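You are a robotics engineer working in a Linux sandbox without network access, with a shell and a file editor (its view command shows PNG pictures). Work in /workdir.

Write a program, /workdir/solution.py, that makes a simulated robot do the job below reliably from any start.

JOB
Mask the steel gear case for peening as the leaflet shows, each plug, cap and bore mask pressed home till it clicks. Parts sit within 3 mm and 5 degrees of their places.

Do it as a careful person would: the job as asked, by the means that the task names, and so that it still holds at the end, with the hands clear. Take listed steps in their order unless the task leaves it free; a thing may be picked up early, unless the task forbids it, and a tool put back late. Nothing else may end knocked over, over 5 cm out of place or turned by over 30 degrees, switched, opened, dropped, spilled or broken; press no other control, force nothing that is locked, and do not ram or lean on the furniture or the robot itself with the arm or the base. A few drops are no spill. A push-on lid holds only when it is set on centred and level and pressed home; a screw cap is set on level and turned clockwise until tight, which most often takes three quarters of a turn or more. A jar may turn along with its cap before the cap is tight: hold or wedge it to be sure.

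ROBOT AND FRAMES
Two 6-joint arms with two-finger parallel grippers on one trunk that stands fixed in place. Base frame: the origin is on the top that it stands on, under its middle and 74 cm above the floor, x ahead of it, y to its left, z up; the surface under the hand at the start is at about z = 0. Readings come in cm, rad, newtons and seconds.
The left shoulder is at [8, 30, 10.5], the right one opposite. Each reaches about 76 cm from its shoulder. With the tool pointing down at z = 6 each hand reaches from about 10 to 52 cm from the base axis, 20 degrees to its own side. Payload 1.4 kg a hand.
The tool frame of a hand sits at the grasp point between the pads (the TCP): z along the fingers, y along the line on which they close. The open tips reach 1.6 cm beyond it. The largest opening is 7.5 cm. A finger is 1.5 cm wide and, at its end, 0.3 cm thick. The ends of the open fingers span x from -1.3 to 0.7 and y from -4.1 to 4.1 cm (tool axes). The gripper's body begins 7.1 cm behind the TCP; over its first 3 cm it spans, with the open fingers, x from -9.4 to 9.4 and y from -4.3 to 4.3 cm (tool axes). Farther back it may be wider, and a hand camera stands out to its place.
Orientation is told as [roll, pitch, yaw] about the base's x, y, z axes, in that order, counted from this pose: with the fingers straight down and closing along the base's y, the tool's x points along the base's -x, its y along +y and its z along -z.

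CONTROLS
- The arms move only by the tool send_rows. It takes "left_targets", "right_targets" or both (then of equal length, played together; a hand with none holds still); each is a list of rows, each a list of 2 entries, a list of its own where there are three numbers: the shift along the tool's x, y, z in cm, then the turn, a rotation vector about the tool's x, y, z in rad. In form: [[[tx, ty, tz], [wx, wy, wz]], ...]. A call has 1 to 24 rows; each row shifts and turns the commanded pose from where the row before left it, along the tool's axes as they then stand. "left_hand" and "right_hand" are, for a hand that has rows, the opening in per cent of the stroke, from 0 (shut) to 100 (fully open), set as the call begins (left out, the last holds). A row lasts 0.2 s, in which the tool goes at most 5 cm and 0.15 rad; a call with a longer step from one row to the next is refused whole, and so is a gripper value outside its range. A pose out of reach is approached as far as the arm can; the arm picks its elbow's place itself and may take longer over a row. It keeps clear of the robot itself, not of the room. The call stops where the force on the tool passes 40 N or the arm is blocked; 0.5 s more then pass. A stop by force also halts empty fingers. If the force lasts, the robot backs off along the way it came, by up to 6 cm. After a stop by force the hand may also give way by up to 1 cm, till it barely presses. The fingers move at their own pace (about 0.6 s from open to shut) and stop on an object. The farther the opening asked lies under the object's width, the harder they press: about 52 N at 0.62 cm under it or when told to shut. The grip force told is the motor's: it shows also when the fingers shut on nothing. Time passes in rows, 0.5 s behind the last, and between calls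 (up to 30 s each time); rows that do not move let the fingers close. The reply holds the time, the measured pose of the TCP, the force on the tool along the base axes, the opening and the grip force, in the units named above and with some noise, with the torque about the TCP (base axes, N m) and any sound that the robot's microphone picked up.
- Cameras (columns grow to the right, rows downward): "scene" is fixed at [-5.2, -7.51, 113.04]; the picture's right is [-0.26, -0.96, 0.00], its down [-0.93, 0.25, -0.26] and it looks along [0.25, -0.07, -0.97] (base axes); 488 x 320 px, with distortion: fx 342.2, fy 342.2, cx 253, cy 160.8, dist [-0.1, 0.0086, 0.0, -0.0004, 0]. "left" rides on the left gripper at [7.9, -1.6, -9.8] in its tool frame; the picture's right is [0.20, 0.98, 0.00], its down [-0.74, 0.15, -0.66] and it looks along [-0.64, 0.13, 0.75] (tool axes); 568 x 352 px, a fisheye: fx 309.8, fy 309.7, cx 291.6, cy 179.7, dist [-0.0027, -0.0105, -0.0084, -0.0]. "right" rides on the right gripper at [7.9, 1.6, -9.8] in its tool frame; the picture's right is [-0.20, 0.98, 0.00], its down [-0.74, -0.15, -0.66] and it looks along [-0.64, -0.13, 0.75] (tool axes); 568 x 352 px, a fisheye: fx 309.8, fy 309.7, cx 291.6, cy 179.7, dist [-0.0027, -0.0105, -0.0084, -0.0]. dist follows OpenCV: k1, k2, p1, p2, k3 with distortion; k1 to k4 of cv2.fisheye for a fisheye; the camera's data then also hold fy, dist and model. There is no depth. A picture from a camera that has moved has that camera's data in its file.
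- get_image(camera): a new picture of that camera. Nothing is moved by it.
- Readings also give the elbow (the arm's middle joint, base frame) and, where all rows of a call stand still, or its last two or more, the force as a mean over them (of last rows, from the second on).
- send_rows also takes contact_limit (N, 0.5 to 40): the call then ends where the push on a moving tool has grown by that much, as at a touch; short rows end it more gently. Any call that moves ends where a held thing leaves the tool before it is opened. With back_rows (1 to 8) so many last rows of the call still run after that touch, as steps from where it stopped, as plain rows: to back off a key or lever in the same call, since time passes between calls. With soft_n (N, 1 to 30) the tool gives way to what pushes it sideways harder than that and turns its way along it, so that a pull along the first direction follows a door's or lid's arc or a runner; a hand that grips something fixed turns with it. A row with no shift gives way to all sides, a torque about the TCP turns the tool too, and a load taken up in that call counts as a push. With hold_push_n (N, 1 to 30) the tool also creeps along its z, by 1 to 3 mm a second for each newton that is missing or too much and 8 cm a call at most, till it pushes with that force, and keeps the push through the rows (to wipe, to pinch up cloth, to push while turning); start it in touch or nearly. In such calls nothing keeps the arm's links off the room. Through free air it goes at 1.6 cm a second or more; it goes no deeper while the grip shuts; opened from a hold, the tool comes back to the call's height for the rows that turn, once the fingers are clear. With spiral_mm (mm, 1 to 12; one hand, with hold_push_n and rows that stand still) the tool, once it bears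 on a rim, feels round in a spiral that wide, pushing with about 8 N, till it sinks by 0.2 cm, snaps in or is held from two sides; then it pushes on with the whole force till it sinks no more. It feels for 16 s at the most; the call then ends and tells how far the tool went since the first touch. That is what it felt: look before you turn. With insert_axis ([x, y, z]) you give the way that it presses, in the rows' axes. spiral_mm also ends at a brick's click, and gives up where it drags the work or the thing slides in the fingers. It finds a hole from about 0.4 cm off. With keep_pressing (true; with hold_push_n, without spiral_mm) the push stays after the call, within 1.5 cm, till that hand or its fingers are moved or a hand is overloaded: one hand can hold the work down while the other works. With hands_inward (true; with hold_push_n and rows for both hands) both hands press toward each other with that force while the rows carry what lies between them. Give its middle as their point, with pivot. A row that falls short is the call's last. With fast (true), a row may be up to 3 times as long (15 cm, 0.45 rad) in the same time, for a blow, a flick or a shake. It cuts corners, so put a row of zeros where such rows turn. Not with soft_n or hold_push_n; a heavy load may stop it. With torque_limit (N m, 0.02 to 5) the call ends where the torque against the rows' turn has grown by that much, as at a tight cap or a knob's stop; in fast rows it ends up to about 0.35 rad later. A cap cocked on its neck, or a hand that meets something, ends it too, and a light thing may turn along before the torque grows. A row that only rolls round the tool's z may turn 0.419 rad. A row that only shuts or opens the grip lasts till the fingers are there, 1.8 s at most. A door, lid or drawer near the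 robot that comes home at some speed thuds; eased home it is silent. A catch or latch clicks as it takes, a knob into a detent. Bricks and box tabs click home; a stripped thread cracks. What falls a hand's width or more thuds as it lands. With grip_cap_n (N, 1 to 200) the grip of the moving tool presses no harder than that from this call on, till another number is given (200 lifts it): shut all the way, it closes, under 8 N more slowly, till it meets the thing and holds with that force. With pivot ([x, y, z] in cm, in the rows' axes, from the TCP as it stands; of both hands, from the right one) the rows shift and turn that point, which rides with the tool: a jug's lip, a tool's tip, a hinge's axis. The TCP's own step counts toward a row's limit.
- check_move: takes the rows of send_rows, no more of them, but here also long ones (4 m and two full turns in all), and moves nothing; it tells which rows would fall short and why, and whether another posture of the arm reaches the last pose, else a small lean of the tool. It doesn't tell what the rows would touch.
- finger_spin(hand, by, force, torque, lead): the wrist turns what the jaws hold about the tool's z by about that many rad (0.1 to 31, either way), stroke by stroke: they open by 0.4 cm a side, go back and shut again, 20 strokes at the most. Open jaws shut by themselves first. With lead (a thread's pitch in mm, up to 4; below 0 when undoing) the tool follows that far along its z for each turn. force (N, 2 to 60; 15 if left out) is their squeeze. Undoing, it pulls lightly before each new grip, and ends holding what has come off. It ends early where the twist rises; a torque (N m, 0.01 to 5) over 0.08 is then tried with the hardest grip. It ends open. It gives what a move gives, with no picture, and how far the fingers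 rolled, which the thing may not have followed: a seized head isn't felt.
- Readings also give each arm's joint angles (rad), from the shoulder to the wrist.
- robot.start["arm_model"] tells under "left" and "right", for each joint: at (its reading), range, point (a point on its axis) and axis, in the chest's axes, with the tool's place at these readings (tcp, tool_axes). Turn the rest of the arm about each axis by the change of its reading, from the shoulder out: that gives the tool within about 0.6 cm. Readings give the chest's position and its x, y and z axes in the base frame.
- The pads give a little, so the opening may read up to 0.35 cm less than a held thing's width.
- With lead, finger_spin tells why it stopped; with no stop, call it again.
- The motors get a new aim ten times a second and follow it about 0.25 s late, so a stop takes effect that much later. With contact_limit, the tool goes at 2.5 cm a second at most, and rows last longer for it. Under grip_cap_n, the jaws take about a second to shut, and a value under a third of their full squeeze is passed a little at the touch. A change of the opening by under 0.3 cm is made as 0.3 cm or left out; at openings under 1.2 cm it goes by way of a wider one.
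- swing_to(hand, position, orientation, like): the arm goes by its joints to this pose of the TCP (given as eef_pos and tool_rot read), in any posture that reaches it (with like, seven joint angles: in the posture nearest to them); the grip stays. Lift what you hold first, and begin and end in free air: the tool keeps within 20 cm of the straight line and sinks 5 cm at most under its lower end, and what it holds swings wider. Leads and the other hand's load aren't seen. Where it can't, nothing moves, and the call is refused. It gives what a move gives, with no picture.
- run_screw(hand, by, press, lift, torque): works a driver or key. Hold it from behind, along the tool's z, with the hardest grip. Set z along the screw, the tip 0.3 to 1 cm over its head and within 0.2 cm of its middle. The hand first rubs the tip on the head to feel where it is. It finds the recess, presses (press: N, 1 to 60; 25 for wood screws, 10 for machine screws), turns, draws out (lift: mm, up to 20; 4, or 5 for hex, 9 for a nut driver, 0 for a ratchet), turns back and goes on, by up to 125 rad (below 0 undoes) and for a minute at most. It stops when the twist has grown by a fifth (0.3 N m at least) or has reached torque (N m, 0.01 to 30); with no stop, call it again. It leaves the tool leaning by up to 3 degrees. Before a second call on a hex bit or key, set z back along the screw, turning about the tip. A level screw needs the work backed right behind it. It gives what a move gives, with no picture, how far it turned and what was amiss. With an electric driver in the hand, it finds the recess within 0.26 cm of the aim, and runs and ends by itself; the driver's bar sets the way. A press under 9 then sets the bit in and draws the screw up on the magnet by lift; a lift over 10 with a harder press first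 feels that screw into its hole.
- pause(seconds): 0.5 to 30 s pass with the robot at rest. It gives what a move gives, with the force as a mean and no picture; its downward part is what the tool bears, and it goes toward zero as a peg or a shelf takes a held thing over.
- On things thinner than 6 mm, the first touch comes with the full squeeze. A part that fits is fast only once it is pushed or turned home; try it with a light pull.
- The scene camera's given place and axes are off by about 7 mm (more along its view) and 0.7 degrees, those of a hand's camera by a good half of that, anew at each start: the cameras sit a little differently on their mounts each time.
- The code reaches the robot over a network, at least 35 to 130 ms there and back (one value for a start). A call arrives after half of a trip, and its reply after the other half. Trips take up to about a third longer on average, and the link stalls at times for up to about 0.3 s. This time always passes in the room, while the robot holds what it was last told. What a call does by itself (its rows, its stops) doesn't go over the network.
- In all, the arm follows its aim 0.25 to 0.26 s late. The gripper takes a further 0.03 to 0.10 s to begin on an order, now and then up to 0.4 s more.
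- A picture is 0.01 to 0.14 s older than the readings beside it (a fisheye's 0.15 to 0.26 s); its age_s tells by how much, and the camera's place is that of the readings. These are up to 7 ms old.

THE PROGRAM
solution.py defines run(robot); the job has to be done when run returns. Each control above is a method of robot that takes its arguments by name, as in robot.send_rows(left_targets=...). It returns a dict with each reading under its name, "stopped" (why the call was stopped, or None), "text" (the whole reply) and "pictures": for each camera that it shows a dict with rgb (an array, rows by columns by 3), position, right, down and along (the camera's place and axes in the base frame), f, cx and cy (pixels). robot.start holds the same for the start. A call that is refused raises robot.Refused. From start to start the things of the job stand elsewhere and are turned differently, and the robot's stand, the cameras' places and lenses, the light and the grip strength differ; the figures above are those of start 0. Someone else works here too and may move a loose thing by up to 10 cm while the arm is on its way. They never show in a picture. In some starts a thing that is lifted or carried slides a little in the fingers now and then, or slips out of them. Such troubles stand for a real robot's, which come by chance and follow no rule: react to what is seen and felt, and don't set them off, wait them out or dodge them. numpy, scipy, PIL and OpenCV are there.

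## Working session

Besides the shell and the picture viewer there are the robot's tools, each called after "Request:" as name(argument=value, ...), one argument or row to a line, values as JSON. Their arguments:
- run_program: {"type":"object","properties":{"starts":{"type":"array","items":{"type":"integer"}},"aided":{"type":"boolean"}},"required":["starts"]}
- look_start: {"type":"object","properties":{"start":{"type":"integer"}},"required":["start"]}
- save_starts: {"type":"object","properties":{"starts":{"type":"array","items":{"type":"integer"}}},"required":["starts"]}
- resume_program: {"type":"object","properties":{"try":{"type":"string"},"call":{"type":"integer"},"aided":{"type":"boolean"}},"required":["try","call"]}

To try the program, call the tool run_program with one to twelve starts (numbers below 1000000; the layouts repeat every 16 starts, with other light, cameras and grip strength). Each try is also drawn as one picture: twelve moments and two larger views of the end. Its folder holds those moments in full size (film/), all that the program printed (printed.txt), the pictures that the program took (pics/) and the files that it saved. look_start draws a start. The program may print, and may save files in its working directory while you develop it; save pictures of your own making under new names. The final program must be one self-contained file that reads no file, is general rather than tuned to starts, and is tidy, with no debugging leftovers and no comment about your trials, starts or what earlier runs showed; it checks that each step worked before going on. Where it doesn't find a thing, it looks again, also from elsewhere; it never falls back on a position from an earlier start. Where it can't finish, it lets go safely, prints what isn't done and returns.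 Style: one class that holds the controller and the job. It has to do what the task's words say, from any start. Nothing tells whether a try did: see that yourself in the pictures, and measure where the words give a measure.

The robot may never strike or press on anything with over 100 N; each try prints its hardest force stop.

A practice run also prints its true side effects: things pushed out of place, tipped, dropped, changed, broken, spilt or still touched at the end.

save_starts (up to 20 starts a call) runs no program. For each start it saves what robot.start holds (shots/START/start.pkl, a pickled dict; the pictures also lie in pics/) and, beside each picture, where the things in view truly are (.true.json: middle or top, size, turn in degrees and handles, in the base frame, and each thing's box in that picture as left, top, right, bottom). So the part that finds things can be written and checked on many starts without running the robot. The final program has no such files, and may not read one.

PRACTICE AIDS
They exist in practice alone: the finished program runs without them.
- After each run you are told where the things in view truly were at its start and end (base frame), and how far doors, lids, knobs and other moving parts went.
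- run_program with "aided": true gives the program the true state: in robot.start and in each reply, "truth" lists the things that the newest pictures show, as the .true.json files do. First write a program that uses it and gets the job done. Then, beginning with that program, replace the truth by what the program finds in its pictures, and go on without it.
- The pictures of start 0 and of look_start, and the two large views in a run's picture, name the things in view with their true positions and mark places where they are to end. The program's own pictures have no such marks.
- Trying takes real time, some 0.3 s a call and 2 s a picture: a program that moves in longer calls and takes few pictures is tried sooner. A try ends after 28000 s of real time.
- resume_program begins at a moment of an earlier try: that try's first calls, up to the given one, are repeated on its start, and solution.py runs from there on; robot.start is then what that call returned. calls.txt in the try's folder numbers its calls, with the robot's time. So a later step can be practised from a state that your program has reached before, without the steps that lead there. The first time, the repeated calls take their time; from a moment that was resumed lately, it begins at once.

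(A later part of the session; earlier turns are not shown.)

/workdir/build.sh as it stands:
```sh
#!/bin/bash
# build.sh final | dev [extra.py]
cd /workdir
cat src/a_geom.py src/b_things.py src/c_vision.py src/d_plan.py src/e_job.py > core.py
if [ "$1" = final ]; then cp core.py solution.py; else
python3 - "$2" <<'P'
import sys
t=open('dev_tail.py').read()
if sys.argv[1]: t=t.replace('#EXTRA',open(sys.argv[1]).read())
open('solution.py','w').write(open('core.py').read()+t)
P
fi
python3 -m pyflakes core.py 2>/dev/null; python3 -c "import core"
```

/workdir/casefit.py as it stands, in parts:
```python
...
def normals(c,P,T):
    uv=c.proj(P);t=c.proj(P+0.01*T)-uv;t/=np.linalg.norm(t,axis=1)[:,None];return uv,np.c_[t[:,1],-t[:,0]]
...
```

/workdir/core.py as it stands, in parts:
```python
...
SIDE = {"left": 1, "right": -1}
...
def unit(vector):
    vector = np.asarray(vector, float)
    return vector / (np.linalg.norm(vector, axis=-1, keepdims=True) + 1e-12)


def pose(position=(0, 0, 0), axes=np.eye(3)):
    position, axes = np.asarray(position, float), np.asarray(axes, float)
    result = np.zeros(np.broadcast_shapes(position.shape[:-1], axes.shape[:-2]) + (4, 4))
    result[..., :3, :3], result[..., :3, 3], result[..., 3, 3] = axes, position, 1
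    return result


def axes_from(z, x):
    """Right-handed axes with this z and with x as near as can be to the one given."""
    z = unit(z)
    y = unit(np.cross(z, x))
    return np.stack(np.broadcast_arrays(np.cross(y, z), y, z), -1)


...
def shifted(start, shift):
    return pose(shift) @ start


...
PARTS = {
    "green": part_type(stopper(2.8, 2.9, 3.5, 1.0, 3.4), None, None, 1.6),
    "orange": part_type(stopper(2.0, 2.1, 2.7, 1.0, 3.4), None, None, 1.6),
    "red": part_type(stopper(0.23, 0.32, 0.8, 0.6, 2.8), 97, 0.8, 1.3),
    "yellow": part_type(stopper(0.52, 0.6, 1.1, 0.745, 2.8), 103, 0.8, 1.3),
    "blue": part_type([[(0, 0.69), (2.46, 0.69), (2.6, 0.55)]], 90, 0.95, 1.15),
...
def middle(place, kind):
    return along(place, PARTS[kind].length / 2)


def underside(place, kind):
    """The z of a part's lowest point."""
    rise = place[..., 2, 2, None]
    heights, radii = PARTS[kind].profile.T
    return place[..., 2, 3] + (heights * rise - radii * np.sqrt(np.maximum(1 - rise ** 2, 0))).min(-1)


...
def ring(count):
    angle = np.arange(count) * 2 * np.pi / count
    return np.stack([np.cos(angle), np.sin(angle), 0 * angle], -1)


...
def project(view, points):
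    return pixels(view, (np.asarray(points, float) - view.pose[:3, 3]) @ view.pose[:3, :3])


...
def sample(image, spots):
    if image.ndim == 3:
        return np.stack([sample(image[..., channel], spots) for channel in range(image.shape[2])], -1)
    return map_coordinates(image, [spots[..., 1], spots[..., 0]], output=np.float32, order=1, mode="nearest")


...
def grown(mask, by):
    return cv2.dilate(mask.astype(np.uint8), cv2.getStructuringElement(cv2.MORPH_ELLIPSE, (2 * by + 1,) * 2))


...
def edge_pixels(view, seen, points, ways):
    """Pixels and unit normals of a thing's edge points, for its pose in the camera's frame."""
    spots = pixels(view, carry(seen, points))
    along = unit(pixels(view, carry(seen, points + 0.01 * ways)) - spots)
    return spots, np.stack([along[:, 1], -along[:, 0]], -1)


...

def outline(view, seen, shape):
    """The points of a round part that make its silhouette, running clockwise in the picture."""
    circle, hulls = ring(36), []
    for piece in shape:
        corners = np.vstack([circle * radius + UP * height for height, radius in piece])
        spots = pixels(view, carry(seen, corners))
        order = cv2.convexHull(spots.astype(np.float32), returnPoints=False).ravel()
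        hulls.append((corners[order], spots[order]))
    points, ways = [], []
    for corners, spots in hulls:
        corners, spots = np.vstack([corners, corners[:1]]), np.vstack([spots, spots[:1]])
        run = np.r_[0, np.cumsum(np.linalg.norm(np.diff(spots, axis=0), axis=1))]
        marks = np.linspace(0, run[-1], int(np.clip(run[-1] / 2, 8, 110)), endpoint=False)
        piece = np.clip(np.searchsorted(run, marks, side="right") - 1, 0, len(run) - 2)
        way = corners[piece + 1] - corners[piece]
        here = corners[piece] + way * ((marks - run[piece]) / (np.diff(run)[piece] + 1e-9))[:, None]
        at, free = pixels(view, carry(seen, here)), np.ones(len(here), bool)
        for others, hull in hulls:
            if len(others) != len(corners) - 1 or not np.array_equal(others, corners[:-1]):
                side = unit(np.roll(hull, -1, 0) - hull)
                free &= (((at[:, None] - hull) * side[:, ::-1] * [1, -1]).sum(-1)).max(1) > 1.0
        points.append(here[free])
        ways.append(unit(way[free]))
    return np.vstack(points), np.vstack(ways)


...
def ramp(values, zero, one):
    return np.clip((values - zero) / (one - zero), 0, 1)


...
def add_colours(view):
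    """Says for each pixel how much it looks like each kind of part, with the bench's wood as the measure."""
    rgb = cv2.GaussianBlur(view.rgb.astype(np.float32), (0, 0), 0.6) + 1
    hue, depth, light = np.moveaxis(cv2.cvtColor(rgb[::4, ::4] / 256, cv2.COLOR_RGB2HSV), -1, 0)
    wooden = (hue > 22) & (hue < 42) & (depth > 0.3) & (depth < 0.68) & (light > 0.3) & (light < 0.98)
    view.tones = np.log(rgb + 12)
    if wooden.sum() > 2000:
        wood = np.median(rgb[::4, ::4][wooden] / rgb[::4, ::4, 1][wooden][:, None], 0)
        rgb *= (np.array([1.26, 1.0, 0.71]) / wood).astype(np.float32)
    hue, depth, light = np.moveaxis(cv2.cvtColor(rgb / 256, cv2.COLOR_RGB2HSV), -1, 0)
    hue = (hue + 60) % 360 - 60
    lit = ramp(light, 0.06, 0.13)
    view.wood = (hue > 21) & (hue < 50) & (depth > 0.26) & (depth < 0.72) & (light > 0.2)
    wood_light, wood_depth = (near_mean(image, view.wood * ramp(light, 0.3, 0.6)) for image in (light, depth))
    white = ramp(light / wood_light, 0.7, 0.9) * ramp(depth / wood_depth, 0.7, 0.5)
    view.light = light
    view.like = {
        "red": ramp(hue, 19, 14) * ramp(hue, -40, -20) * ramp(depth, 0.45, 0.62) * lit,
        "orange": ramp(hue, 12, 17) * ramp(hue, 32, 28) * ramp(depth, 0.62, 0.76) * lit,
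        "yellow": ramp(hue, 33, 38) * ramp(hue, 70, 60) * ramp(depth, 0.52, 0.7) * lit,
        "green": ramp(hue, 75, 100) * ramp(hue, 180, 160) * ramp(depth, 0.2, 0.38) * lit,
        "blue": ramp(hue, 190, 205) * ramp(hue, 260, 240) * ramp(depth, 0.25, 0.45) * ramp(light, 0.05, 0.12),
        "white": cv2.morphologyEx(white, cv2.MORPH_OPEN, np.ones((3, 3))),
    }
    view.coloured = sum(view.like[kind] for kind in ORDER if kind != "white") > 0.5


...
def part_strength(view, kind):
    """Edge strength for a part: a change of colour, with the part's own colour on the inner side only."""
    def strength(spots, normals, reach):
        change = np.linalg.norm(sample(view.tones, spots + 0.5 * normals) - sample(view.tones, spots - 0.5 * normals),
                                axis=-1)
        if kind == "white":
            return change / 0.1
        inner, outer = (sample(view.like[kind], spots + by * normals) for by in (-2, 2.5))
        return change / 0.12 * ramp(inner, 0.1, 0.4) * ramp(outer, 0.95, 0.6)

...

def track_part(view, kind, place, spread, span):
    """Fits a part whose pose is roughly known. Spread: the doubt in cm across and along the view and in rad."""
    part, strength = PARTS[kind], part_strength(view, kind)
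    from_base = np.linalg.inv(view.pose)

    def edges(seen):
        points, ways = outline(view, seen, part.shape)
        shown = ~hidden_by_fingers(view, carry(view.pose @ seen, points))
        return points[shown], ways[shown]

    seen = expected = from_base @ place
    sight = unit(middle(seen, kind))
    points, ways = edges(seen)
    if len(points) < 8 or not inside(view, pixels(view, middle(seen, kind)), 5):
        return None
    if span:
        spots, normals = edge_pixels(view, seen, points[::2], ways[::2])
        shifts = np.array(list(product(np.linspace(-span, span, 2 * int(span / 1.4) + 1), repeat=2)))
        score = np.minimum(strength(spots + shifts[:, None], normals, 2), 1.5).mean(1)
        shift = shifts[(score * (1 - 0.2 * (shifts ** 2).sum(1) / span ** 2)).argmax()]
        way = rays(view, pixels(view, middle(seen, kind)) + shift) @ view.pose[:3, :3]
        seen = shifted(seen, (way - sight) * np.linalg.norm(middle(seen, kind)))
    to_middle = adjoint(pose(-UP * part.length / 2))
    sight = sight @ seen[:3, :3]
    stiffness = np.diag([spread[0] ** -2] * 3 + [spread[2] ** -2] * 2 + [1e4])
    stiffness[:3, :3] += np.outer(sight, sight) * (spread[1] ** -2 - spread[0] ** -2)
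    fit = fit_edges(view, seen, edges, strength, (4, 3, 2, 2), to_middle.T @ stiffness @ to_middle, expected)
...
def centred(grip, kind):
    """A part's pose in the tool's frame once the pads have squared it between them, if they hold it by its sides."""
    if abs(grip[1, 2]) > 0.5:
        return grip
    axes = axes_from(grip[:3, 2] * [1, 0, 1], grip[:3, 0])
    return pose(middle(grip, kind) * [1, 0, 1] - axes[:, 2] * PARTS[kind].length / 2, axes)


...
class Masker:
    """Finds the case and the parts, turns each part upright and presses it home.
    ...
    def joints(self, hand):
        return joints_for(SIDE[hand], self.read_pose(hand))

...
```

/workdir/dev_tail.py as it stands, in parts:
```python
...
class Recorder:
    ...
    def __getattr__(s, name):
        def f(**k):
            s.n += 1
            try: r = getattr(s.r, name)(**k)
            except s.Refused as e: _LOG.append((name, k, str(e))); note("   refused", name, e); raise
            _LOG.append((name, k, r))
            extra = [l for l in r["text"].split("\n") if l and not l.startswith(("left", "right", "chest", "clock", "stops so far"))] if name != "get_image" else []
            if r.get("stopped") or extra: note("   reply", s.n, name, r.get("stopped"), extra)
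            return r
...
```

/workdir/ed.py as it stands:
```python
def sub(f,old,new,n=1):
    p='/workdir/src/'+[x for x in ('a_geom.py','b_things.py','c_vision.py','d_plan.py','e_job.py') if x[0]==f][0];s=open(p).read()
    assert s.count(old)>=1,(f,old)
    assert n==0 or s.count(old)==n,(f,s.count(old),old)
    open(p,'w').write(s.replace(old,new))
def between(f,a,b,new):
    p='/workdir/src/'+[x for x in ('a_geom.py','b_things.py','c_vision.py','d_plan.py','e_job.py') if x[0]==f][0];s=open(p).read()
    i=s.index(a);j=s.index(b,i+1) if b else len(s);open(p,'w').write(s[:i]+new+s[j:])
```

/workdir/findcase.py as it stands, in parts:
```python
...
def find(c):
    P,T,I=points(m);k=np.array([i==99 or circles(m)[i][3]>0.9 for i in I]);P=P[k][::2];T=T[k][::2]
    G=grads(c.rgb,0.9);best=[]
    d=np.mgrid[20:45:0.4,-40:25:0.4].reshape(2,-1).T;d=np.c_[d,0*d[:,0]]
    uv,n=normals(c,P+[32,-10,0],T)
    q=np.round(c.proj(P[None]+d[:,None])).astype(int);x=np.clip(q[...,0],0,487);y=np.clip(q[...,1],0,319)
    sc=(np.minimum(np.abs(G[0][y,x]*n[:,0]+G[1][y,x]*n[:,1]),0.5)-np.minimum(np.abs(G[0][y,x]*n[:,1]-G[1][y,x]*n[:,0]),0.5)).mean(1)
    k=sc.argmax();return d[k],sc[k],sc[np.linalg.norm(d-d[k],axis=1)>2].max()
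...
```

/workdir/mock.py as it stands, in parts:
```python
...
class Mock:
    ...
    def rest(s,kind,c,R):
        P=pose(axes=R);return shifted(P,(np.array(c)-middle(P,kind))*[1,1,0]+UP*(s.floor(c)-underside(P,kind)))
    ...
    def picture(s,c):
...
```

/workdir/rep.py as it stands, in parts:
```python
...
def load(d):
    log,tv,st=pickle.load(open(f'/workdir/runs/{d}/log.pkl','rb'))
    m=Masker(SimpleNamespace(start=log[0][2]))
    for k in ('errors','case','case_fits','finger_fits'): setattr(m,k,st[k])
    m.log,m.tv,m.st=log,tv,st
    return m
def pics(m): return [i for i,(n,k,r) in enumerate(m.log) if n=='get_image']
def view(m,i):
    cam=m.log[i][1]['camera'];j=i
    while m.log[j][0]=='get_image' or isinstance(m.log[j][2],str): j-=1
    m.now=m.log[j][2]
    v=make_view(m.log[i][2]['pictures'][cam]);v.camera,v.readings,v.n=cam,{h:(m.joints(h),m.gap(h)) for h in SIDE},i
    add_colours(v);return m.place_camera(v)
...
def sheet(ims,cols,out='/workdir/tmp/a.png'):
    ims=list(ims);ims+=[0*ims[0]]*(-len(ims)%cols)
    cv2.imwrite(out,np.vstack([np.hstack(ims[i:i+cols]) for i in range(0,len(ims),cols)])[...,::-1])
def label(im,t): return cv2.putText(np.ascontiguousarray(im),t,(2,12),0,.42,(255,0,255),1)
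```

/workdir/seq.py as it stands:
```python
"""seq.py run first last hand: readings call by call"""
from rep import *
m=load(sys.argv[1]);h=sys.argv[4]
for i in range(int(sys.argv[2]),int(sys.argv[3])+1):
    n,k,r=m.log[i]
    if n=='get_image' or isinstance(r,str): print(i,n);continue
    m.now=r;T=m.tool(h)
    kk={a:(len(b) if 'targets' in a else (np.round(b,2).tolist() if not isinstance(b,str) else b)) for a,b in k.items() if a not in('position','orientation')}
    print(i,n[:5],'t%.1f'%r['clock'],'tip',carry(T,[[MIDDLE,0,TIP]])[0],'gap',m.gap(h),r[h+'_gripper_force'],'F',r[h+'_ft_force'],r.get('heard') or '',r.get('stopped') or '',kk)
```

View /workdir/tmp/a.png

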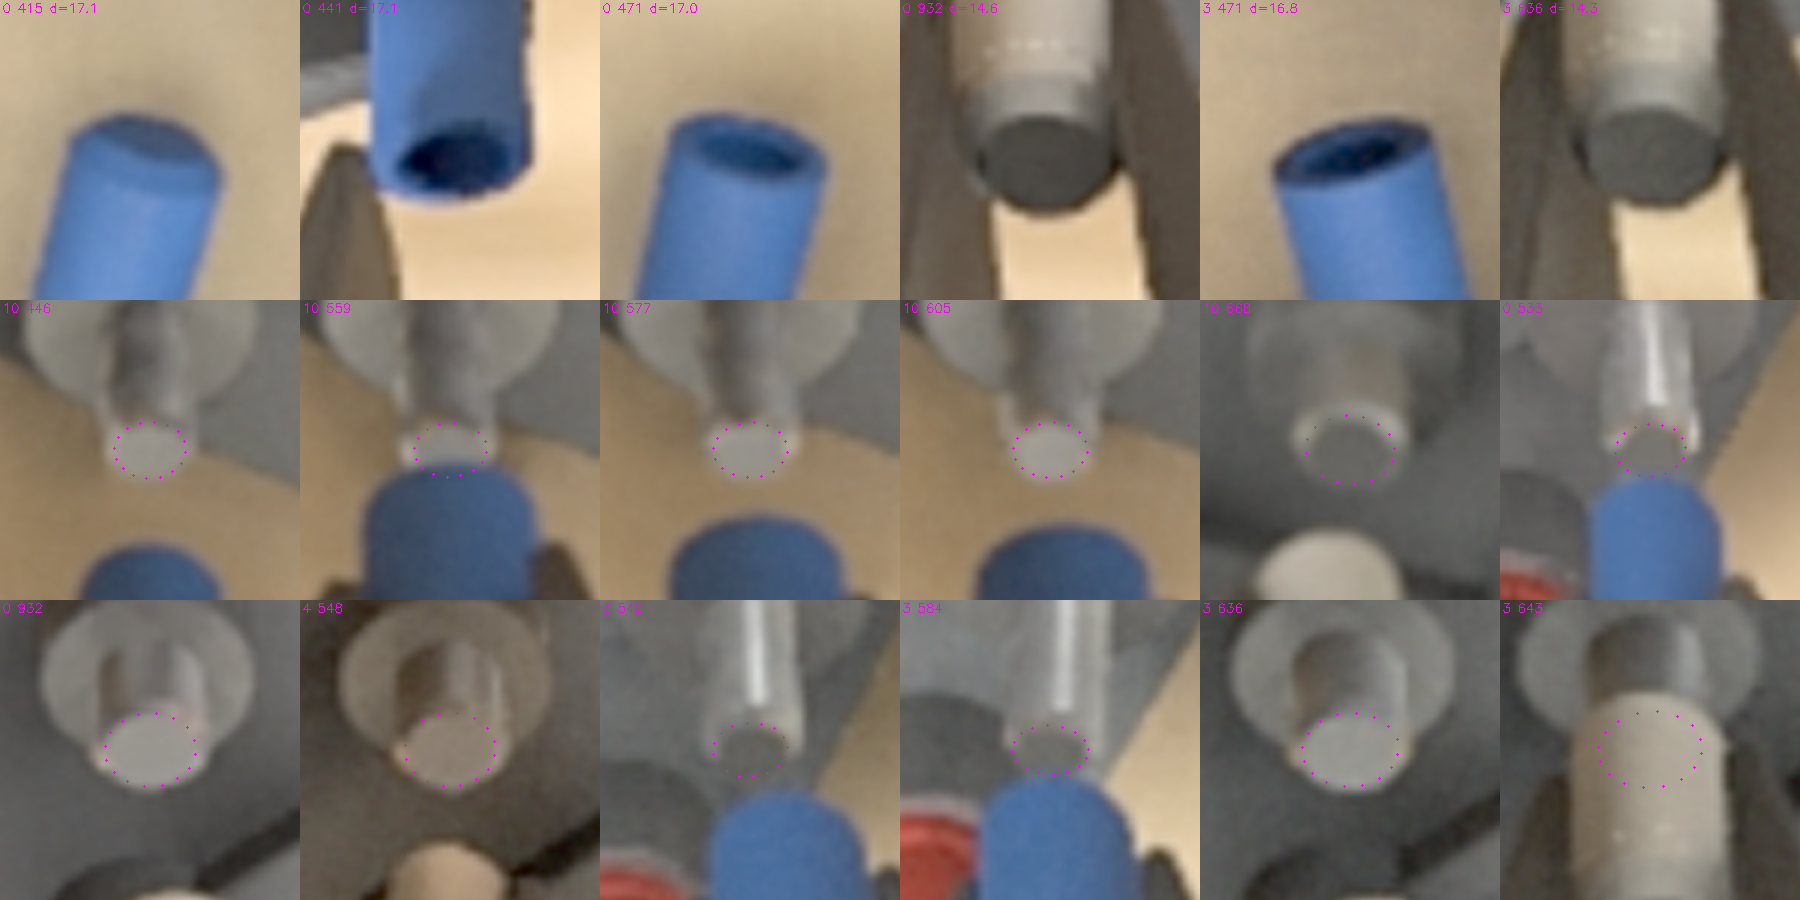

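```bash
cd /workdir
cat > z3.py <<'E'
from rep import *
ims=[]
def at(d,ns):
    m=load(d)
    for n in ns:
        n=min(pics(m),key=lambda i:abs(i-n));v=view(m,n)
        ims.append(label(cv2.resize(v.rgb,(454,282),interpolation=cv2.INTER_AREA),f'{d[9:]} {n}'))
at('012_start10',[128,131]);at('012_start0',[157,161]);at('012_start3',[135,139,75,383]);at('012_start4',[381+3,388,472,509]);at('012_start3',[604,388]);at('012_start4',[486,498])
sheet(ims,4)
E
python3 z3.py; python3 - <<'E'
from rep import *
m=load('012_start4');print(m.log[315][2]['stopped']);print(load('012_start3').log[255][2]['stopped'])
E
python3 seq.py 012_start4 376 382 right|cut -c1-150;python3 seq.py 012_start4 473 477 right|cut -c1-170;python3 seq.py 012_start4 510 513 right|cut -c1-170; python3 seq.py 012_start3 605 609 right|cut -c1-170
```

```text
stopped in row 3 (right hand): the held thing left the tool; the commanded pose is now the measured one
stopped in row 1 (right hand): the force on the tool changed by as much as was asked; the commanded pose now lies on the row's line, as far along as the tool got
376 swing t526.1 tip [ 39.54 -17.89  14.91] gap 1.39 9.0 F [-1.1, -1.0, -1.8]   {'hand': 'right'}
377 swing t527.5 tip [23.28 26.11  5.35] gap 1.39 8.7 F [-2.1, -4.5, 0.0]   {'hand': 'right'}
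378 send_ t528.6 tip [24.55 25.73  2.15] gap 1.39 8.4 F [-1.6, -3.2, 1.4]   {'right_targets': 3}
379 send_ t529.8 tip [24.23 26.17  2.14] gap 1.39 8.5 F [1.3, 1.4, 2.7]   {'right_targets': 1, 'contact_limit': 8}
380 send_ t530.7 tip [24.16 26.04  1.71] gap 2.29 0.0 F [0.1, -1.4, 1.2]   {'right_targets': 1, 'right_hand': 30.53}
381 send_ t531.9 tip [23.55 23.78  3.61] gap 2.29 0.5 F [1.2, 4.0, 0.1]   {'right_targets': 3}
382 send_ t532.7 tip [23.54 23.78  3.59] gap 2.29 1.1 F [1.5, 2.9, -1.2]   {'left_targets': 1, 'left_hand': 41.33}
473 send_ t683.8 tip [ 22.37 -29.33   2.48] gap 2.23 0.0 F [4.0, -2.4, 0.9]   {'right_targets': 3}
474 send_ t684.5 tip [ 22.37 -29.3    2.45] gap 2.23 0.0 F [2.3, -0.4, 1.1]   {'right_targets': 2, 'contact_limit': 15}
475 send_ t685.3 tip [ 22.37 -29.3    2.45] gap 2.23 0.0 F [1.1, -1.1, 0.4]   {'right_targets': 2}
476 send_ t686.0 tip [ 22.37 -29.3    2.45] gap 2.23 0.1 F [1.7, -0.5, 0.3]   {'right_targets': 2}
477 send_ t688.4 tip [ 22.31 -29.32   2.38] gap 0.0 23.5 F [1.8, 0.5, -0.7]   {'right_targets': 4, 'right_hand': 0, 'grip_cap_n': 12}
510 send_ t721.1 tip [ 21.06 -24.8    2.25] gap 2.29 0.0 F [0.7, 1.1, 1.0]   {'right_targets': 2, 'contact_limit': 15}
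511 send_ t721.9 tip [ 21.06 -24.82   2.25] gap 2.29 0.1 F [1.9, 0.5, 0.6]   {'right_targets': 2}
512 send_ t722.6 tip [ 21.05 -24.82   2.25] gap 2.29 0.2 F [1.1, 2.0, 0.7]   {'right_targets': 2}
513 send_ t725.0 tip [ 21.02 -24.83   2.22] gap 0.0 9.2 F [0.9, 1.7, 0.6]   {'right_targets': 4, 'right_hand': 0, 'grip_cap_n': 12}
605 send_ t837.7 tip [ 18.42 -64.98   1.91] gap 2.51 0.0 F [-1.5, 2.6, -0.5]   {'right_targets': 2}
606 send_ t838.9 tip [ 18.51 -65.11   0.67] gap 2.51 0.3 F [0.2, -1.1, 5.5]   {'right_targets': 2, 'contact_limit': 15}
607 send_ t839.7 tip [ 18.61 -65.11   0.63] gap 2.51 0.2 F [0.1, 2.7, 6.3]   {'right_targets': 1}
608 send_ t840.5 tip [ 18.41 -65.15   0.63] gap 2.51 0.1 F [1.4, -3.2, 8.7]   {'right_targets': 1}
609 send_ t843.5 tip [ 18.14 -65.     0.62] gap 0.0 2.8 F [-0.6, -1.5, 8.3]   {'right_targets': 4, 'right_hand': 0, 'grip_cap_n': 12}
```

View /workdir/tmp/a.png

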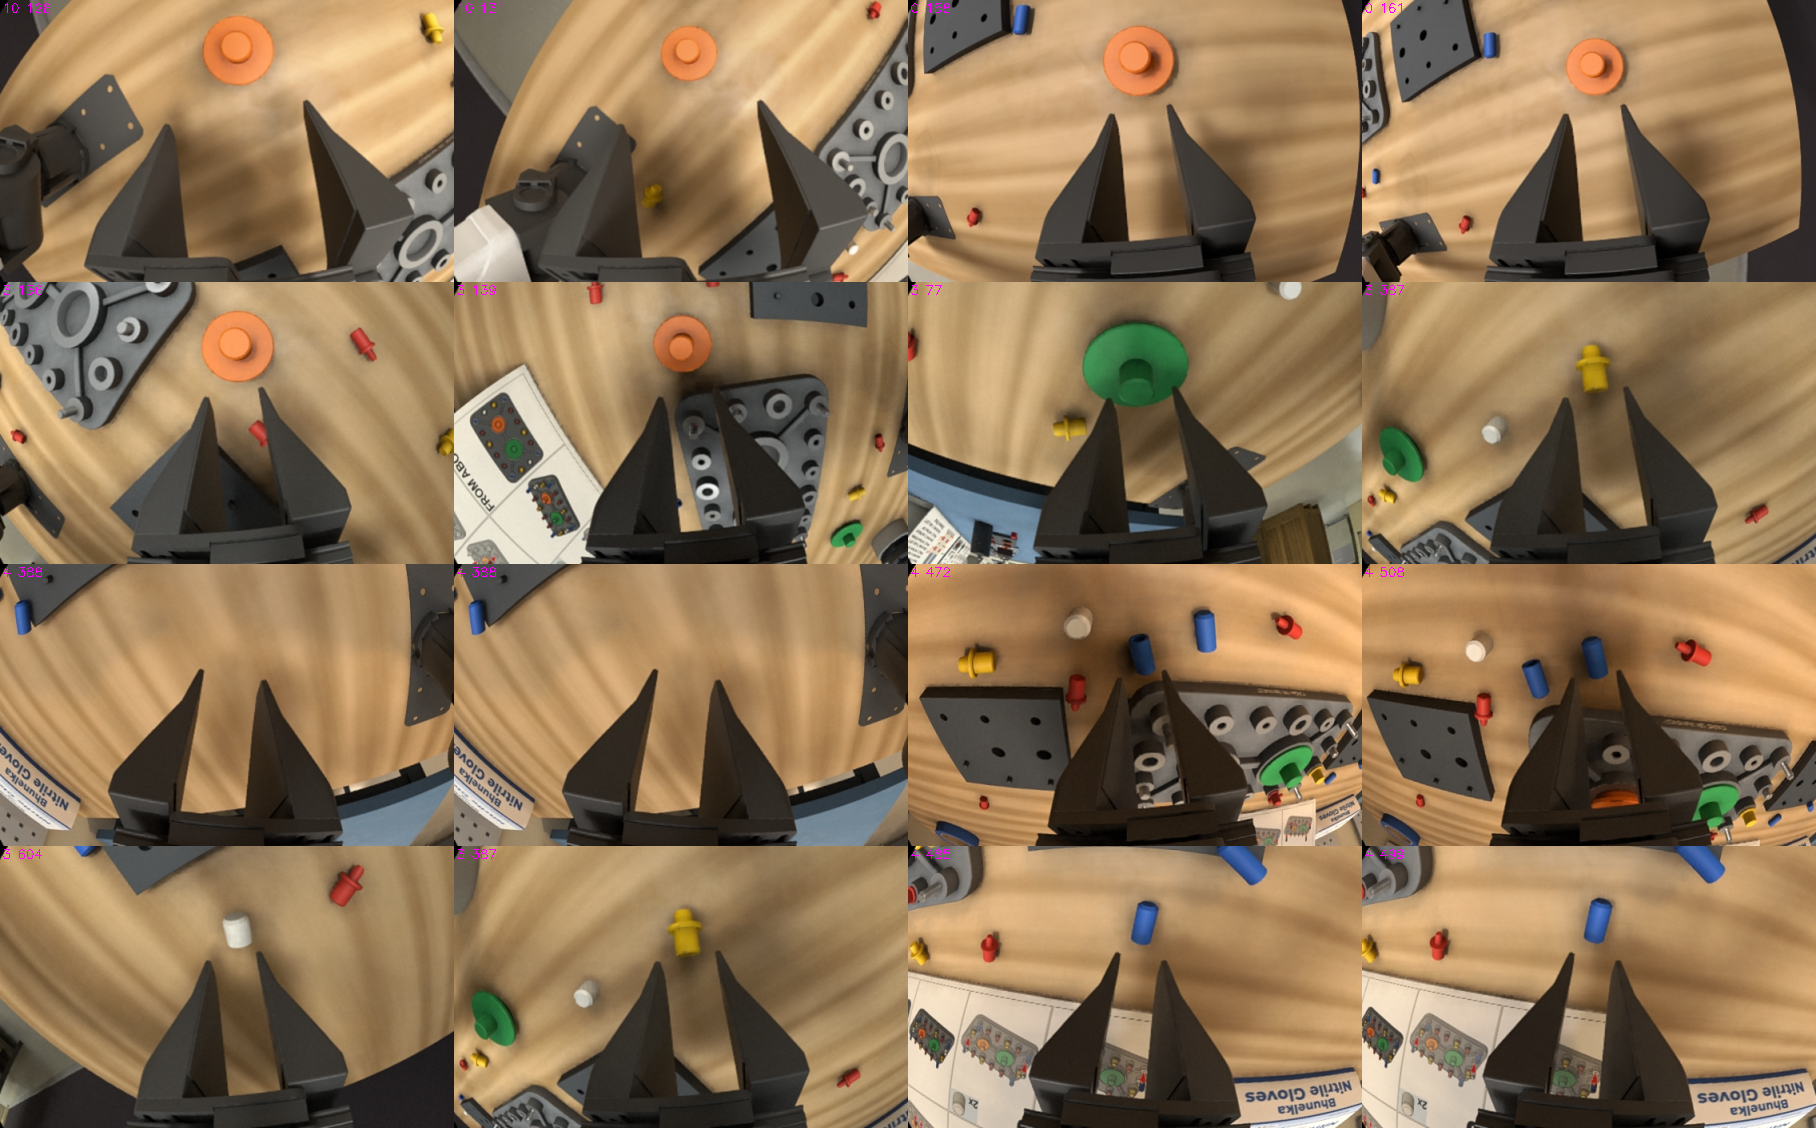

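```bash
cd /workdir && python3 - <<'E'
from rep import *
m=load('012_start4')
for i in (471,473,474,475,476,507,509,510,511):
    n,k,r=m.log[i];m.now=r
    rows=np.array(k.get('right_targets',[[[0]*3]*2]))
    print(i,np.round(m.joints('right'),3),r['right_eef_pos'],r['right_tool_rot'],'rows',rows.sum(0).ravel(),r['right_torque'],r['right_elbow'])
print(m.log[474][2]['text'][-420:])
print([(j['range']) for j in m.log[0][2]['arm_model']['right']['joints']] if 'joints' in m.log[0][2]['arm_model']['right'] else m.log[0][2]['arm_model']['right'])
m=load('012_start10');v=view(m,128);c=project(v,np.array([5.43,-10.59,1.2]))
hsv=cv2.cvtColor(v.rgb,cv2.COLOR_RGB2HSV_FULL);x,y=c.astype(int)
print(v.rgb[y,x-30:x+31:10],v.rgb[y,x+70],v.like['orange'][y,x-30:x+31:10])
E
```

```text
471 [ 0.   -0.18  2.29  1.08  0.12 -0.31] [21.9, -29.31, 5.22] [0.129, 0.014, 0.311] rows [0 0 0 0 0 0] [0.0, 0.02, -0.03] [3.21, -30.0, 36.49]
473 [ 0.1  -0.18  2.34  1.02  0.01 -0.22] [21.73, -29.2, 3.98] [0.021, 0.031, 0.313] rows [ 0.11  0.25  2.16  0.21  0.01 -0.  ] [0.06, 0.02, 0.06] [3.11, -30.31, 36.41]
474 [ 0.1  -0.18  2.35  1.02  0.01 -0.21] [21.73, -29.17, 3.95] [0.021, 0.03, 0.312] rows [ 0.02  0.24  2.74  0.09  0.01 -0.01] [0.03, -0.02, 0.01] [3.11, -30.31, 36.41]
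475 [ 0.1  -0.18  2.35  1.02  0.01 -0.21] [21.73, -29.17, 3.95] [0.021, 0.03, 0.312] rows [-0.1   0.18  2.46  0.09 -0.01 -0.01] [0.04, 0.03, 0.06] [3.11, -30.31, 36.41]
476 [ 0.1  -0.18  2.35  1.02  0.01 -0.22] [21.73, -29.17, 3.95] [0.021, 0.03, 0.314] rows [-0.1   0.18  2.46  0.09 -0.01 -0.01] [0.01, 0.02, 0.03] [3.11, -30.31, 36.41]
507 [ 0.32 -0.12  2.27  1.14  0.03 -0.01] [19.83, -24.96, 5.22] [0.028, 0.152, 0.326] rows [0 0 0 0 0 0] [0.01, 0.04, -0.02] [4.99, -30.29, 36.7]
509 [ 0.32 -0.17  2.34  1.03  0.03 -0.01] [20.45, -24.82, 3.83] [0.029, 0.058, 0.325] rows [-0.93 -0.27  1.88 -0.   -0.14  0.  ] [-0.03, 0.01, -0.03] [3.69, -30.8, 36.49]
510 [ 0.32 -0.17  2.34  1.02  0.03 -0.01] [20.48, -24.83, 3.8] [0.029, 0.056, 0.326] rows [ 0.05 -0.16  2.66  0.   -0.01 -0.  ] [-0.01, -0.01, 0.0] [3.69, -30.8, 36.49]
511 [ 0.32 -0.17  2.34  1.02  0.03 -0.01] [20.48, -24.84, 3.8] [0.029, 0.056, 0.326] rows [-0.05 -0.09  2.39  0.   -0.03 -0.  ] [0.0, -0.01, -0.01] [3.69, -30.8, 36.49]
_force: 0.0
right_joint angles: [0.098, -0.185, 0.0, 2.346, 1.016, 1.557, -0.216]
right_elbow: [3.11, -30.31, 36.41]
right hand out of reach, approached as far as the arm can: row 1 (row 1: the arm would meet the robot's body; short by 1.4 cm and 0.035 rad)
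right joints allow a turn about the tool's z of: [0.0, -1.92]
chest position: [-0.01, -0.02, 10.5]
chest axes: [[1.0, 0.0, 0.0], [0.0, 1.0, 0.0], [0.0, 0.0, 1.0]]
{'at': [0.00768, 0.45728, 0.0, 1.28177, 1.43484, 1.56643, 0.00925], 'range': [[-2.58309, 3.01942], [-1.53589, 2.05949], [0.0, 0.0], [0.03491, 3.05433], [-1.53589, 1.53589], [0.03491, 3.10669], [-2.05949, 2.05949]], 'point': [[6.0, -30.0, -4.09], [8.0, -29.98, 0.0], [8.0, -29.98, 0.0], [19.66, -29.89, 23.69], [44.81, -29.7, 25.5], [48.52, -29.67, 17.98], [44.46, -29.69, 14.58]], 'axis': [[0.0, 0.0, 1.0], [-0.0077, 1.0, 0.0], [0.0, 0.0, 0.0], [-0.0077, 1.0, 0.0], [-0.0077, 1.0, 0.0], [-0.9994, -0.0077, 0.0324], [-0.0325, 0.0041, -0.9995]], 'slides': [False, False, False, False, False, False, False], 'tcp': [39.64, -29.63, 1.63], 'tool_axes': [[-0.9995, 0.0016, 0.0325], [0.0017, 1.0, 0.0041], [-0.0325, 0.0041, -0.9995]]}
[[206 167 120]
 [198 160 116]
 [235 130  63]
 [222 120  61]
 [215 111  42]
 [246 144  76]
 [248 148  80]] [255 156  88] [0.   0.   0.75 0.69 1.   0.46 0.35]
```

```bash
cd /workdir && sed -i 's/if l and not l.startswith(("left", "right", "chest", "clock", "stops so far"))/if l and not l.startswith(("left_", "right_", "left joints", "right joints", "chest", "clock", "stops so far"))/' dev_tail.py && python3 - <<'E'
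from rep import *
import glob
for d in sorted(glob.glob('runs/01[12]_*')):
    m=load(d[5:]);last=-9
    for i,(n,k,r) in enumerate(m.log):
        if isinstance(r,str): print(d[9:],i,'REF',k['hand'],np.round(k['position'],0),r[:40]) ;continue
        for l in r['text'].split('\n'):
            if l.startswith(('left h','right h')):
                if i-last>3: h=l.split()[0];print(d[9:],i,n[:5],r[h+'_eef_pos'],r[h+'_tool_rot'],l[l.find('(')+1:][:110])
                last=i
m=load('012_start4');print([k for k in m.log[474][2] if not k.startswith(('left_','right_'))])
E
```

```text
start10 181 send_ [32.29, -0.47, 5.71] [-0.024, -0.274, 0.707] row 1: the arm can't take that pose from this posture; short by 0.0 cm and 0.052 rad)
start10 205 REF right [16.  6. 17.] it found no way there; nothing moved
start10 412 REF right [ 15. -38.  30.] it found no way there; nothing moved
start3 376 REF right [21. 15.  6.] it found no way there; nothing moved
start3 393 REF right [40. -5.  8.] it found no way there; nothing moved
start3 414 REF left [31.  0.  8.] it found no way there; nothing moved
start4 403 REF right [35. 11. 10.] it found no way there; nothing moved
start4 473 send_ [21.73, -29.2, 3.98] [0.021, 0.031, 0.313] row 2: the arm would meet the robot's body; short by 0.3 cm and 0.017 rad)
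start4 509 send_ [20.45, -24.82, 3.83] [0.029, 0.058, 0.325] row 2: the arm would meet the robot's body; short by 0.7 cm and 0.035 rad)
['stopped', 'text', 'clock', 'right hand out of reach, approached as far as the arm can', "right joints allow a turn about the tool's z of", 'chest position', 'chest axes', 'pictures']
```

```bash
cd /workdir && cat > sz.py <<'E'
"""apparent size bias of resting parts for different tone curves"""
from rep import *
import core
recs=[]
for d in ('012_start0','012_start3','012_start4','012_start10','011_start3','011_start4'):
    m=load(d);best={}
    for r in m.tv:
        n,kind,vp,guess,fit,share,hands,spread,span=r
        if fit is not None and share>0.78 and spread[0]==0.4 and (n not in best or share>best[n][5]): best[n]=r
    for r in best.values():
        v=view(m,r[0]);v.pose=r[2];v.hands=r[6];recs.append((v,r[1],r[4]))
pickle.dump(recs,open('tmp/rest.pkl','wb'))
def mk(g):
    def ps(view,kind):
        img=(view.rgb.astype(np.float32)/255+0.01)**g; img=cv2.GaussianBlur(img,(0,0),0.6)
        def strength(spots,normals,reach):
            a,b=sample(img,spots+0.5*normals),sample(img,spots-0.5*normals)
            change=np.linalg.norm((a-b)/(a.mean(1,keepdims=True)+0.04**g)/g,axis=-1)
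            if kind=='white': return change/0.1
            inner,outer=(sample(view.like[kind],spots+by*normals) for by in (-2,2.5))
            return change/0.12*ramp(inner,0.1,0.4)*ramp(outer,0.95,0.6)
        return strength
    return ps
old=core.part_strength
for g in (0,0.5,1,1.5,2.2):
    core.part_strength=mk(g) if g else old;out={}
    for v,kind,P in recs:
        f=track_part(v,kind,P,(0.4,3,0.1),0)
        if f: f=track_part(v,kind,f.place,(0.4,3,0.1),0)
        if not f: continue
        u=underside(f.place,kind);fl=1.6 if underside(P,kind)>1 else 0
        out.setdefault(kind,[]).append((u-fl,f.share))
    print(g,' | '.join('%s %d %.2f±%.2f s%.2f'%(k,len(o),np.median(np.array(o)[:,0]),1.48*np.median(abs(np.array(o)[:,0]-np.median(np.array(o)[:,0]))),np.mean(np.array(o)[:,1])) for k,o in out.items()))
E
python3 sz.py
```

```text
0 green 40 0.09±0.07 s0.92 | orange 7 0.29±0.18 s0.97 | red 10 -0.38±0.15 s0.99 | yellow 13 -0.54±0.40 s0.91 | blue 26 -0.66±0.26 s0.96 | white 12 0.15±0.38 s0.97
0.5 green 40 0.13±0.08 s0.91 | orange 7 0.32±0.16 s0.97 | red 10 -0.21±0.25 s0.99 | yellow 13 -0.34±0.36 s0.94 | blue 26 -0.47±0.26 s0.97 | white 12 0.00±0.29 s0.97
1 green 40 0.16±0.07 s0.90 | orange 7 0.34±0.15 s0.97 | red 10 -0.06±0.28 s0.99 | yellow 13 -0.11±0.40 s0.96 | blue 26 -0.34±0.18 s0.98 | white 12 -0.10±0.23 s0.95
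1.5 green 40 0.18±0.08 s0.88 | orange 7 0.37±0.15 s0.96 | red 10 0.06±0.28 s0.99 | yellow 13 0.05±0.43 s0.94 | blue 26 -0.23±0.21 s0.98 | white 12 -0.16±0.24 s0.95
2.2 green 40 0.21±0.07 s0.86 | orange 7 0.39±0.14 s0.93 | red 10 0.19±0.22 s0.98 | yellow 13 0.22±0.39 s0.88 | blue 26 -0.17±0.29 s0.96 | white 12 -0.22±0.28 s0.95
```

```bash
cd /workdir && cat > col.py <<'E'
from rep import *
import glob
def norm(v):
    rgb = cv2.GaussianBlur(v.rgb.astype(np.float32), (0, 0), 0.6) + 1
    hue, depth, light = np.moveaxis(cv2.cvtColor(rgb[::4, ::4] / 256, cv2.COLOR_RGB2HSV), -1, 0)
    wooden = (hue > 22) & (hue < 42) & (depth > 0.3) & (depth < 0.68) & (light > 0.3) & (light < 0.98)
    wood = np.median(rgb[::4, ::4][wooden] / rgb[::4, ::4, 1][wooden][:, None], 0)
    return rgb*(np.array([1.26, 1.0, 0.71]) / wood),wood
for d,n in (('012_start10',128),('012_start0',158),('012_start3',136),('012_start3',139),('012_start10',142),('012_start10',165),('012_start4',176),('012_start4',225),('012_start0',167)):
    m=load(d);n=min(pics(m),key=lambda i:abs(i-n));v=view(m,n);rgb,w=norm(v)
    rg,gb=rgb[...,0]/rgb[...,1],rgb[...,1]/rgb[...,2]
    k=cv2.morphologyEx(((rg>1.42)&(gb>1.3)&(rgb[...,0]>40)).astype(np.uint8),cv2.MORPH_OPEN,np.ones((5,5)))
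    c,l,st,ce=cv2.connectedComponentsWithStats(k);j=1+st[1:,4].argmax();M=cv2.erode((l==j).astype(np.uint8),np.ones((3,3)))>0
    W=(cv2.erode((v.wood&~(grown(l==j,5)>0)&~v.blocked).astype(np.uint8),np.ones((5,5)))>0)
    print(d,n,w,'area',st[j,4],'orange rg',np.percentile(rg[M],[2,50,98]),'gb',np.percentile(gb[M],[2,50,98]),'wood rg',np.percentile(rg[W],[50,98,99.9]),'gb',np.percentile(gb[W],[50,99]))
E
python3 col.py
```

```text
012_start10 128 [1.24 1.   0.69] area 6285 orange rg [1.59 1.73 2.02] gb [1.55 1.78 2.66] wood rg [1.26 1.35 1.38] gb [1.4 1.6]
012_start0 158 [1.25 1.   0.7 ] area 6339 orange rg [1.64 1.71 2.29] gb [1.51 1.64 3.77] wood rg [1.26 1.35 1.38] gb [1.4  1.56]
012_start3 136 [1.2  1.   0.71] area 6530 orange rg [1.67 1.73 2.  ] gb [1.47 1.65 2.52] wood rg [1.26 1.33 1.36] gb [1.4  1.54]
012_start3 139 [1.21 1.   0.71] area 4331 orange rg [1.72 1.83 2.17] gb [1.5  1.75 3.01] wood rg [1.26 1.32 1.36] gb [1.41 1.53]
012_start10 142 [1.25 1.   0.69] area 7264 orange rg [1.44 2.26 2.83] gb [ 1.66  3.71 14.46] wood rg [1.26 1.38 1.42] gb [1.41 1.67]
012_start10 165 [1.23 1.   0.71] area 8659 orange rg [1.95 2.32 2.87] gb [ 1.91  4.15 10.6 ] wood rg [1.26 1.31 1.37] gb [1.41 1.54]
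012_start4 176 [1.37 1.   0.63] area 4335 orange rg [1.74 1.96 2.17] gb [1.8  2.07 3.3 ] wood rg [1.27 1.38 1.42] gb [1.42 1.7 ]
012_start4 225 [1.31 1.   0.66] area 7260 orange rg [2.   2.46 3.65] gb [ 2.02  5.97 20.99] wood rg [1.26 1.32 1.35] gb [1.42 1.56]
012_start0 167 [1.26 1.   0.7 ] area 5922 orange rg [1.8  1.91 2.29] gb [1.86 2.17 3.29] wood rg [1.26 1.33 1.37] gb [1.41 1.53]
```

```bash
cd /workdir && cp -r src src_v2 && python3 - <<'E'
from ed import *
sub('c','''def outline(view, seen, shape):
    """The points of a round part that make its silhouette, running clockwise in the picture."""
    circle, hulls = ring(36), []''','''def outline(view, seen, shape, squash=1.0):
    """The points that make the silhouette of a round part, which a grip may have squashed along its y."""
    circle, hulls = ring(36) * [1, squash, 1], []''')
sub('c','view.tones = np.log(rgb + 12)','view.tones = rgb.copy()')
sub('c','''    lit = ramp(light, 0.06, 0.13)
    view.wood = (hue > 21) & (hue < 50) & (depth > 0.26) & (depth < 0.72) & (light > 0.2)''','''    lit, redness = ramp(light, 0.06, 0.13), rgb[..., 0] / rgb[..., 1]
    view.wood = (redness < 1.48) & (hue > 21) & (hue < 50) & (depth > 0.26) & (depth < 0.72) & (light > 0.2)''')
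sub('c','''ramp(hue, 12, 17) * ramp(hue, 32, 28) * ramp(depth, 0.62, 0.76) * lit''','''ramp(hue, 12, 17) * ramp(redness, 1.42, 1.58) * ramp(depth, 0.45, 0.55) * lit''')
between('c','        change = np.linalg.norm(sample(view.tones','        if kind == "white"','''        outer, inner = (sample(view.tones, spots + by * normals) for by in (0.5, -0.5))
        change = np.linalg.norm((outer - inner) / (inner.mean(1, keepdims=True) + 12), axis=-1)
''')
sub('c','def track_part(view, kind, place, spread, span):','def track_part(view, kind, place, spread, span, squash=1.0):')
sub('c','outline(view, seen, part.shape)\n        shown','outline(view, seen, part.shape, squash)\n        shown')
sub('c','np.minimum(strength(spots + shifts[:, None], normals, 2), 1.5).mean(1)','np.minimum(strength(spots[:, None] + shifts, normals[:, None], 2), 1.5).mean(0)')
sub('d','''    axes = axes_from(grip[:3, 2] * [1, 0, 1], grip[:3, 0])''','''    axes = axes_from(grip[:3, 2] * [1, 0, 1], np.cross([0, 1, 0], grip[:3, 2]))''')
E
./build.sh dev && cat > dims.py <<'E'
from rep import *
import core
from scipy.optimize import minimize
recs=pickle.load(open('tmp/rest.pkl','rb'))
for v,_,_ in recs: add_colours(v)
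def anchor(v,kind,P):
    fl=1.6 if underside(P,kind)>1 else 0;r=unit(middle(P,kind)-v.pose[:3,3]);return shifted(P,r*(fl-underside(P,kind))/r[2])
X={'green':[2.8,2.9,1.0,1.19,1.05],'orange':[2.0,2.1,1.0,1.19,1.05],'red':[.23,.32,1.0,1.19,.6],'yellow':[.52,.6,1.0,1.19,.745],'blue':[.69,.14],'white':[.8,.15]}
def shape(kind,x):
    p=PARTS[kind]
    if p.is_cap: return [[(0,x[0]),(p.length-x[1],x[0]),(p.length,x[0]-x[1])]]
    return [[(0,x[0]),(0.32,x[1]),(x[2],x[1])],[(x[2],p.radius),(x[3],p.radius)],[(x[3],x[4]),(p.length-.1,x[4]),(p.length,x[4]-.1)]]
for kind in sys.argv[1:]:
    R=[[v,P] for v,k,P in recs if k==kind][::3 if kind=='green' else 1];x=np.array(X[kind]);st=[part_strength(v,kind) for v,_ in R]
    for it in range(3):
        PARTS[kind].shape=shape(kind,x)
        for r in R:
            f=track_part(r[0],kind,anchor(r[0],kind,r[1]),(0.4,0.02 if kind not in('green','orange') else .3,0.1),0)
            if f: r[1]=f.place
        def sc(y):
            t=0
            for (v,P),s in zip(R,st):
                seen=np.linalg.inv(v.pose)@P;pts,w=outline(v,seen,shape(kind,y));sp,n=edge_pixels(v,seen,pts,w)
                o=np.arange(-3,3.1,.5);S=s(sp[:,None]+n[:,None]*o[:,None],n[:,None],2);t+=(S[:,6]/(S.max(1)+.3)).mean()
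            return -t/len(R)
        res=minimize(sc,x,method='Nelder-Mead',options=dict(maxfev=70,initial_simplex=np.vstack([x,x+.04*np.eye(len(x))])));x=res.x
    print(kind,len(R),np.round(x,3).tolist(),round(res.fun,3),round(sc(np.array(X[kind])),3),'under',np.median([underside(P,kind) for _,P in R]).round(2),'tilt',np.median([np.degrees(np.arccos(P[2,2])) for _,P in R]).round(1))
E
(OMP_NUM_THREADS=1 python3 dims.py green red blue & OMP_NUM_THREADS=1 python3 dims.py orange yellow white; wait)
```

```text
orange 7 [2.184, 2.189, 0.96, 1.188, 1.052] -0.823 -0.798 under 0.35 tilt 0.7
yellow 13 [0.507, 0.608, 1.008, 1.225, 0.748] -0.834 -0.828 under -0.0 tilt 103.6
white 12 [0.806, 0.168] -0.782 -0.778 under -0.0 tilt 9.8
green 14 [2.803, 2.964, 1.036, 1.172, 1.024] -0.825 -0.814 under 0.17 tilt 0.8
red 10 [0.215, 0.328, 1.022, 1.21, 0.597] -0.883 -0.878 under 0.0 tilt 96.8
blue 26 [0.663, 0.106] -0.87 -0.825 under 0.0 tilt 82.8
```

```bash
cd /workdir && cat > sag.py <<'E'
from rep import *
import glob
D=[]
for d in sorted(glob.glob('runs/009_*')+glob.glob('runs/01[0-9]_*')):
    try: log,tv,st=pickle.load(open(d+'/log.pkl','rb'))
    except Exception as e: continue
    if 'case_fits' not in st: continue
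    m=Masker(SimpleNamespace(start=log[0][2]))
    D.append(dict(name=d[5:],fits=st['case_fits'],fing=st['finger_fits'],mount=m.told_mount,case=st['case'],err=st['errors']))
    print(d[5:],[sum(f.hand==h for f in st['case_fits']) for h in SIDE],*[np.degrees(st['errors'][h][6:10]).round(1) for h in SIDE])
pickle.dump(D,open('tmp/sag.pkl','wb'))
E
python3 sag.py
```

```text
009_start0 [5, 7] [-0.4  0.   0.4  0.5] [ 0.1  0.1  0.9 -0.3]
009_start10 [6, 6] [0.3 0.5 0.8 0.3] [ 0.3  1.1 -0.2  1.3]
010_start0 [0, 4] [0. 0. 0. 0.] [-0.7  0.7  0.1 -0.1]
010_start10 [2, 0] [-0.   0.   0.2 -0.3] [-0.  0.  0.  0.]
011_start0 [5, 17] [ 0.9 -1.1  0.7  0.2] [ 0.  -0.2  1.2 -0.5]
011_start10 [17, 5] [ 1.2  1.4 -0.2  0.5] [-0.  -0.1  0.8  1.3]
011_start3 [5, 16] [-0.1 -1.  -0.1  1.1] [-1.   1.3  0.7 -1.3]
011_start4 [5, 16] [ 0.4 -0.4  1.5  0.1] [ 0.1 -0.8  1.6  0.1]
012_start0 [5, 14] [ 0.9 -1.3  0.6 -0.1] [ 0.   0.2  0.8 -0.3]
012_start10 [8, 10] [0.8 1.  0.2 0.7] [-0.2  0.3  1.6  1.7]
012_start3 [5, 15] [-0.1 -0.8 -0.2  0.9] [-0.2  0.7  0.6 -1.2]
012_start4 [6, 11] [ 0.3 -0.4  1.6 -0.2] [ 0.3 -0.6  1.1  0.2]
```

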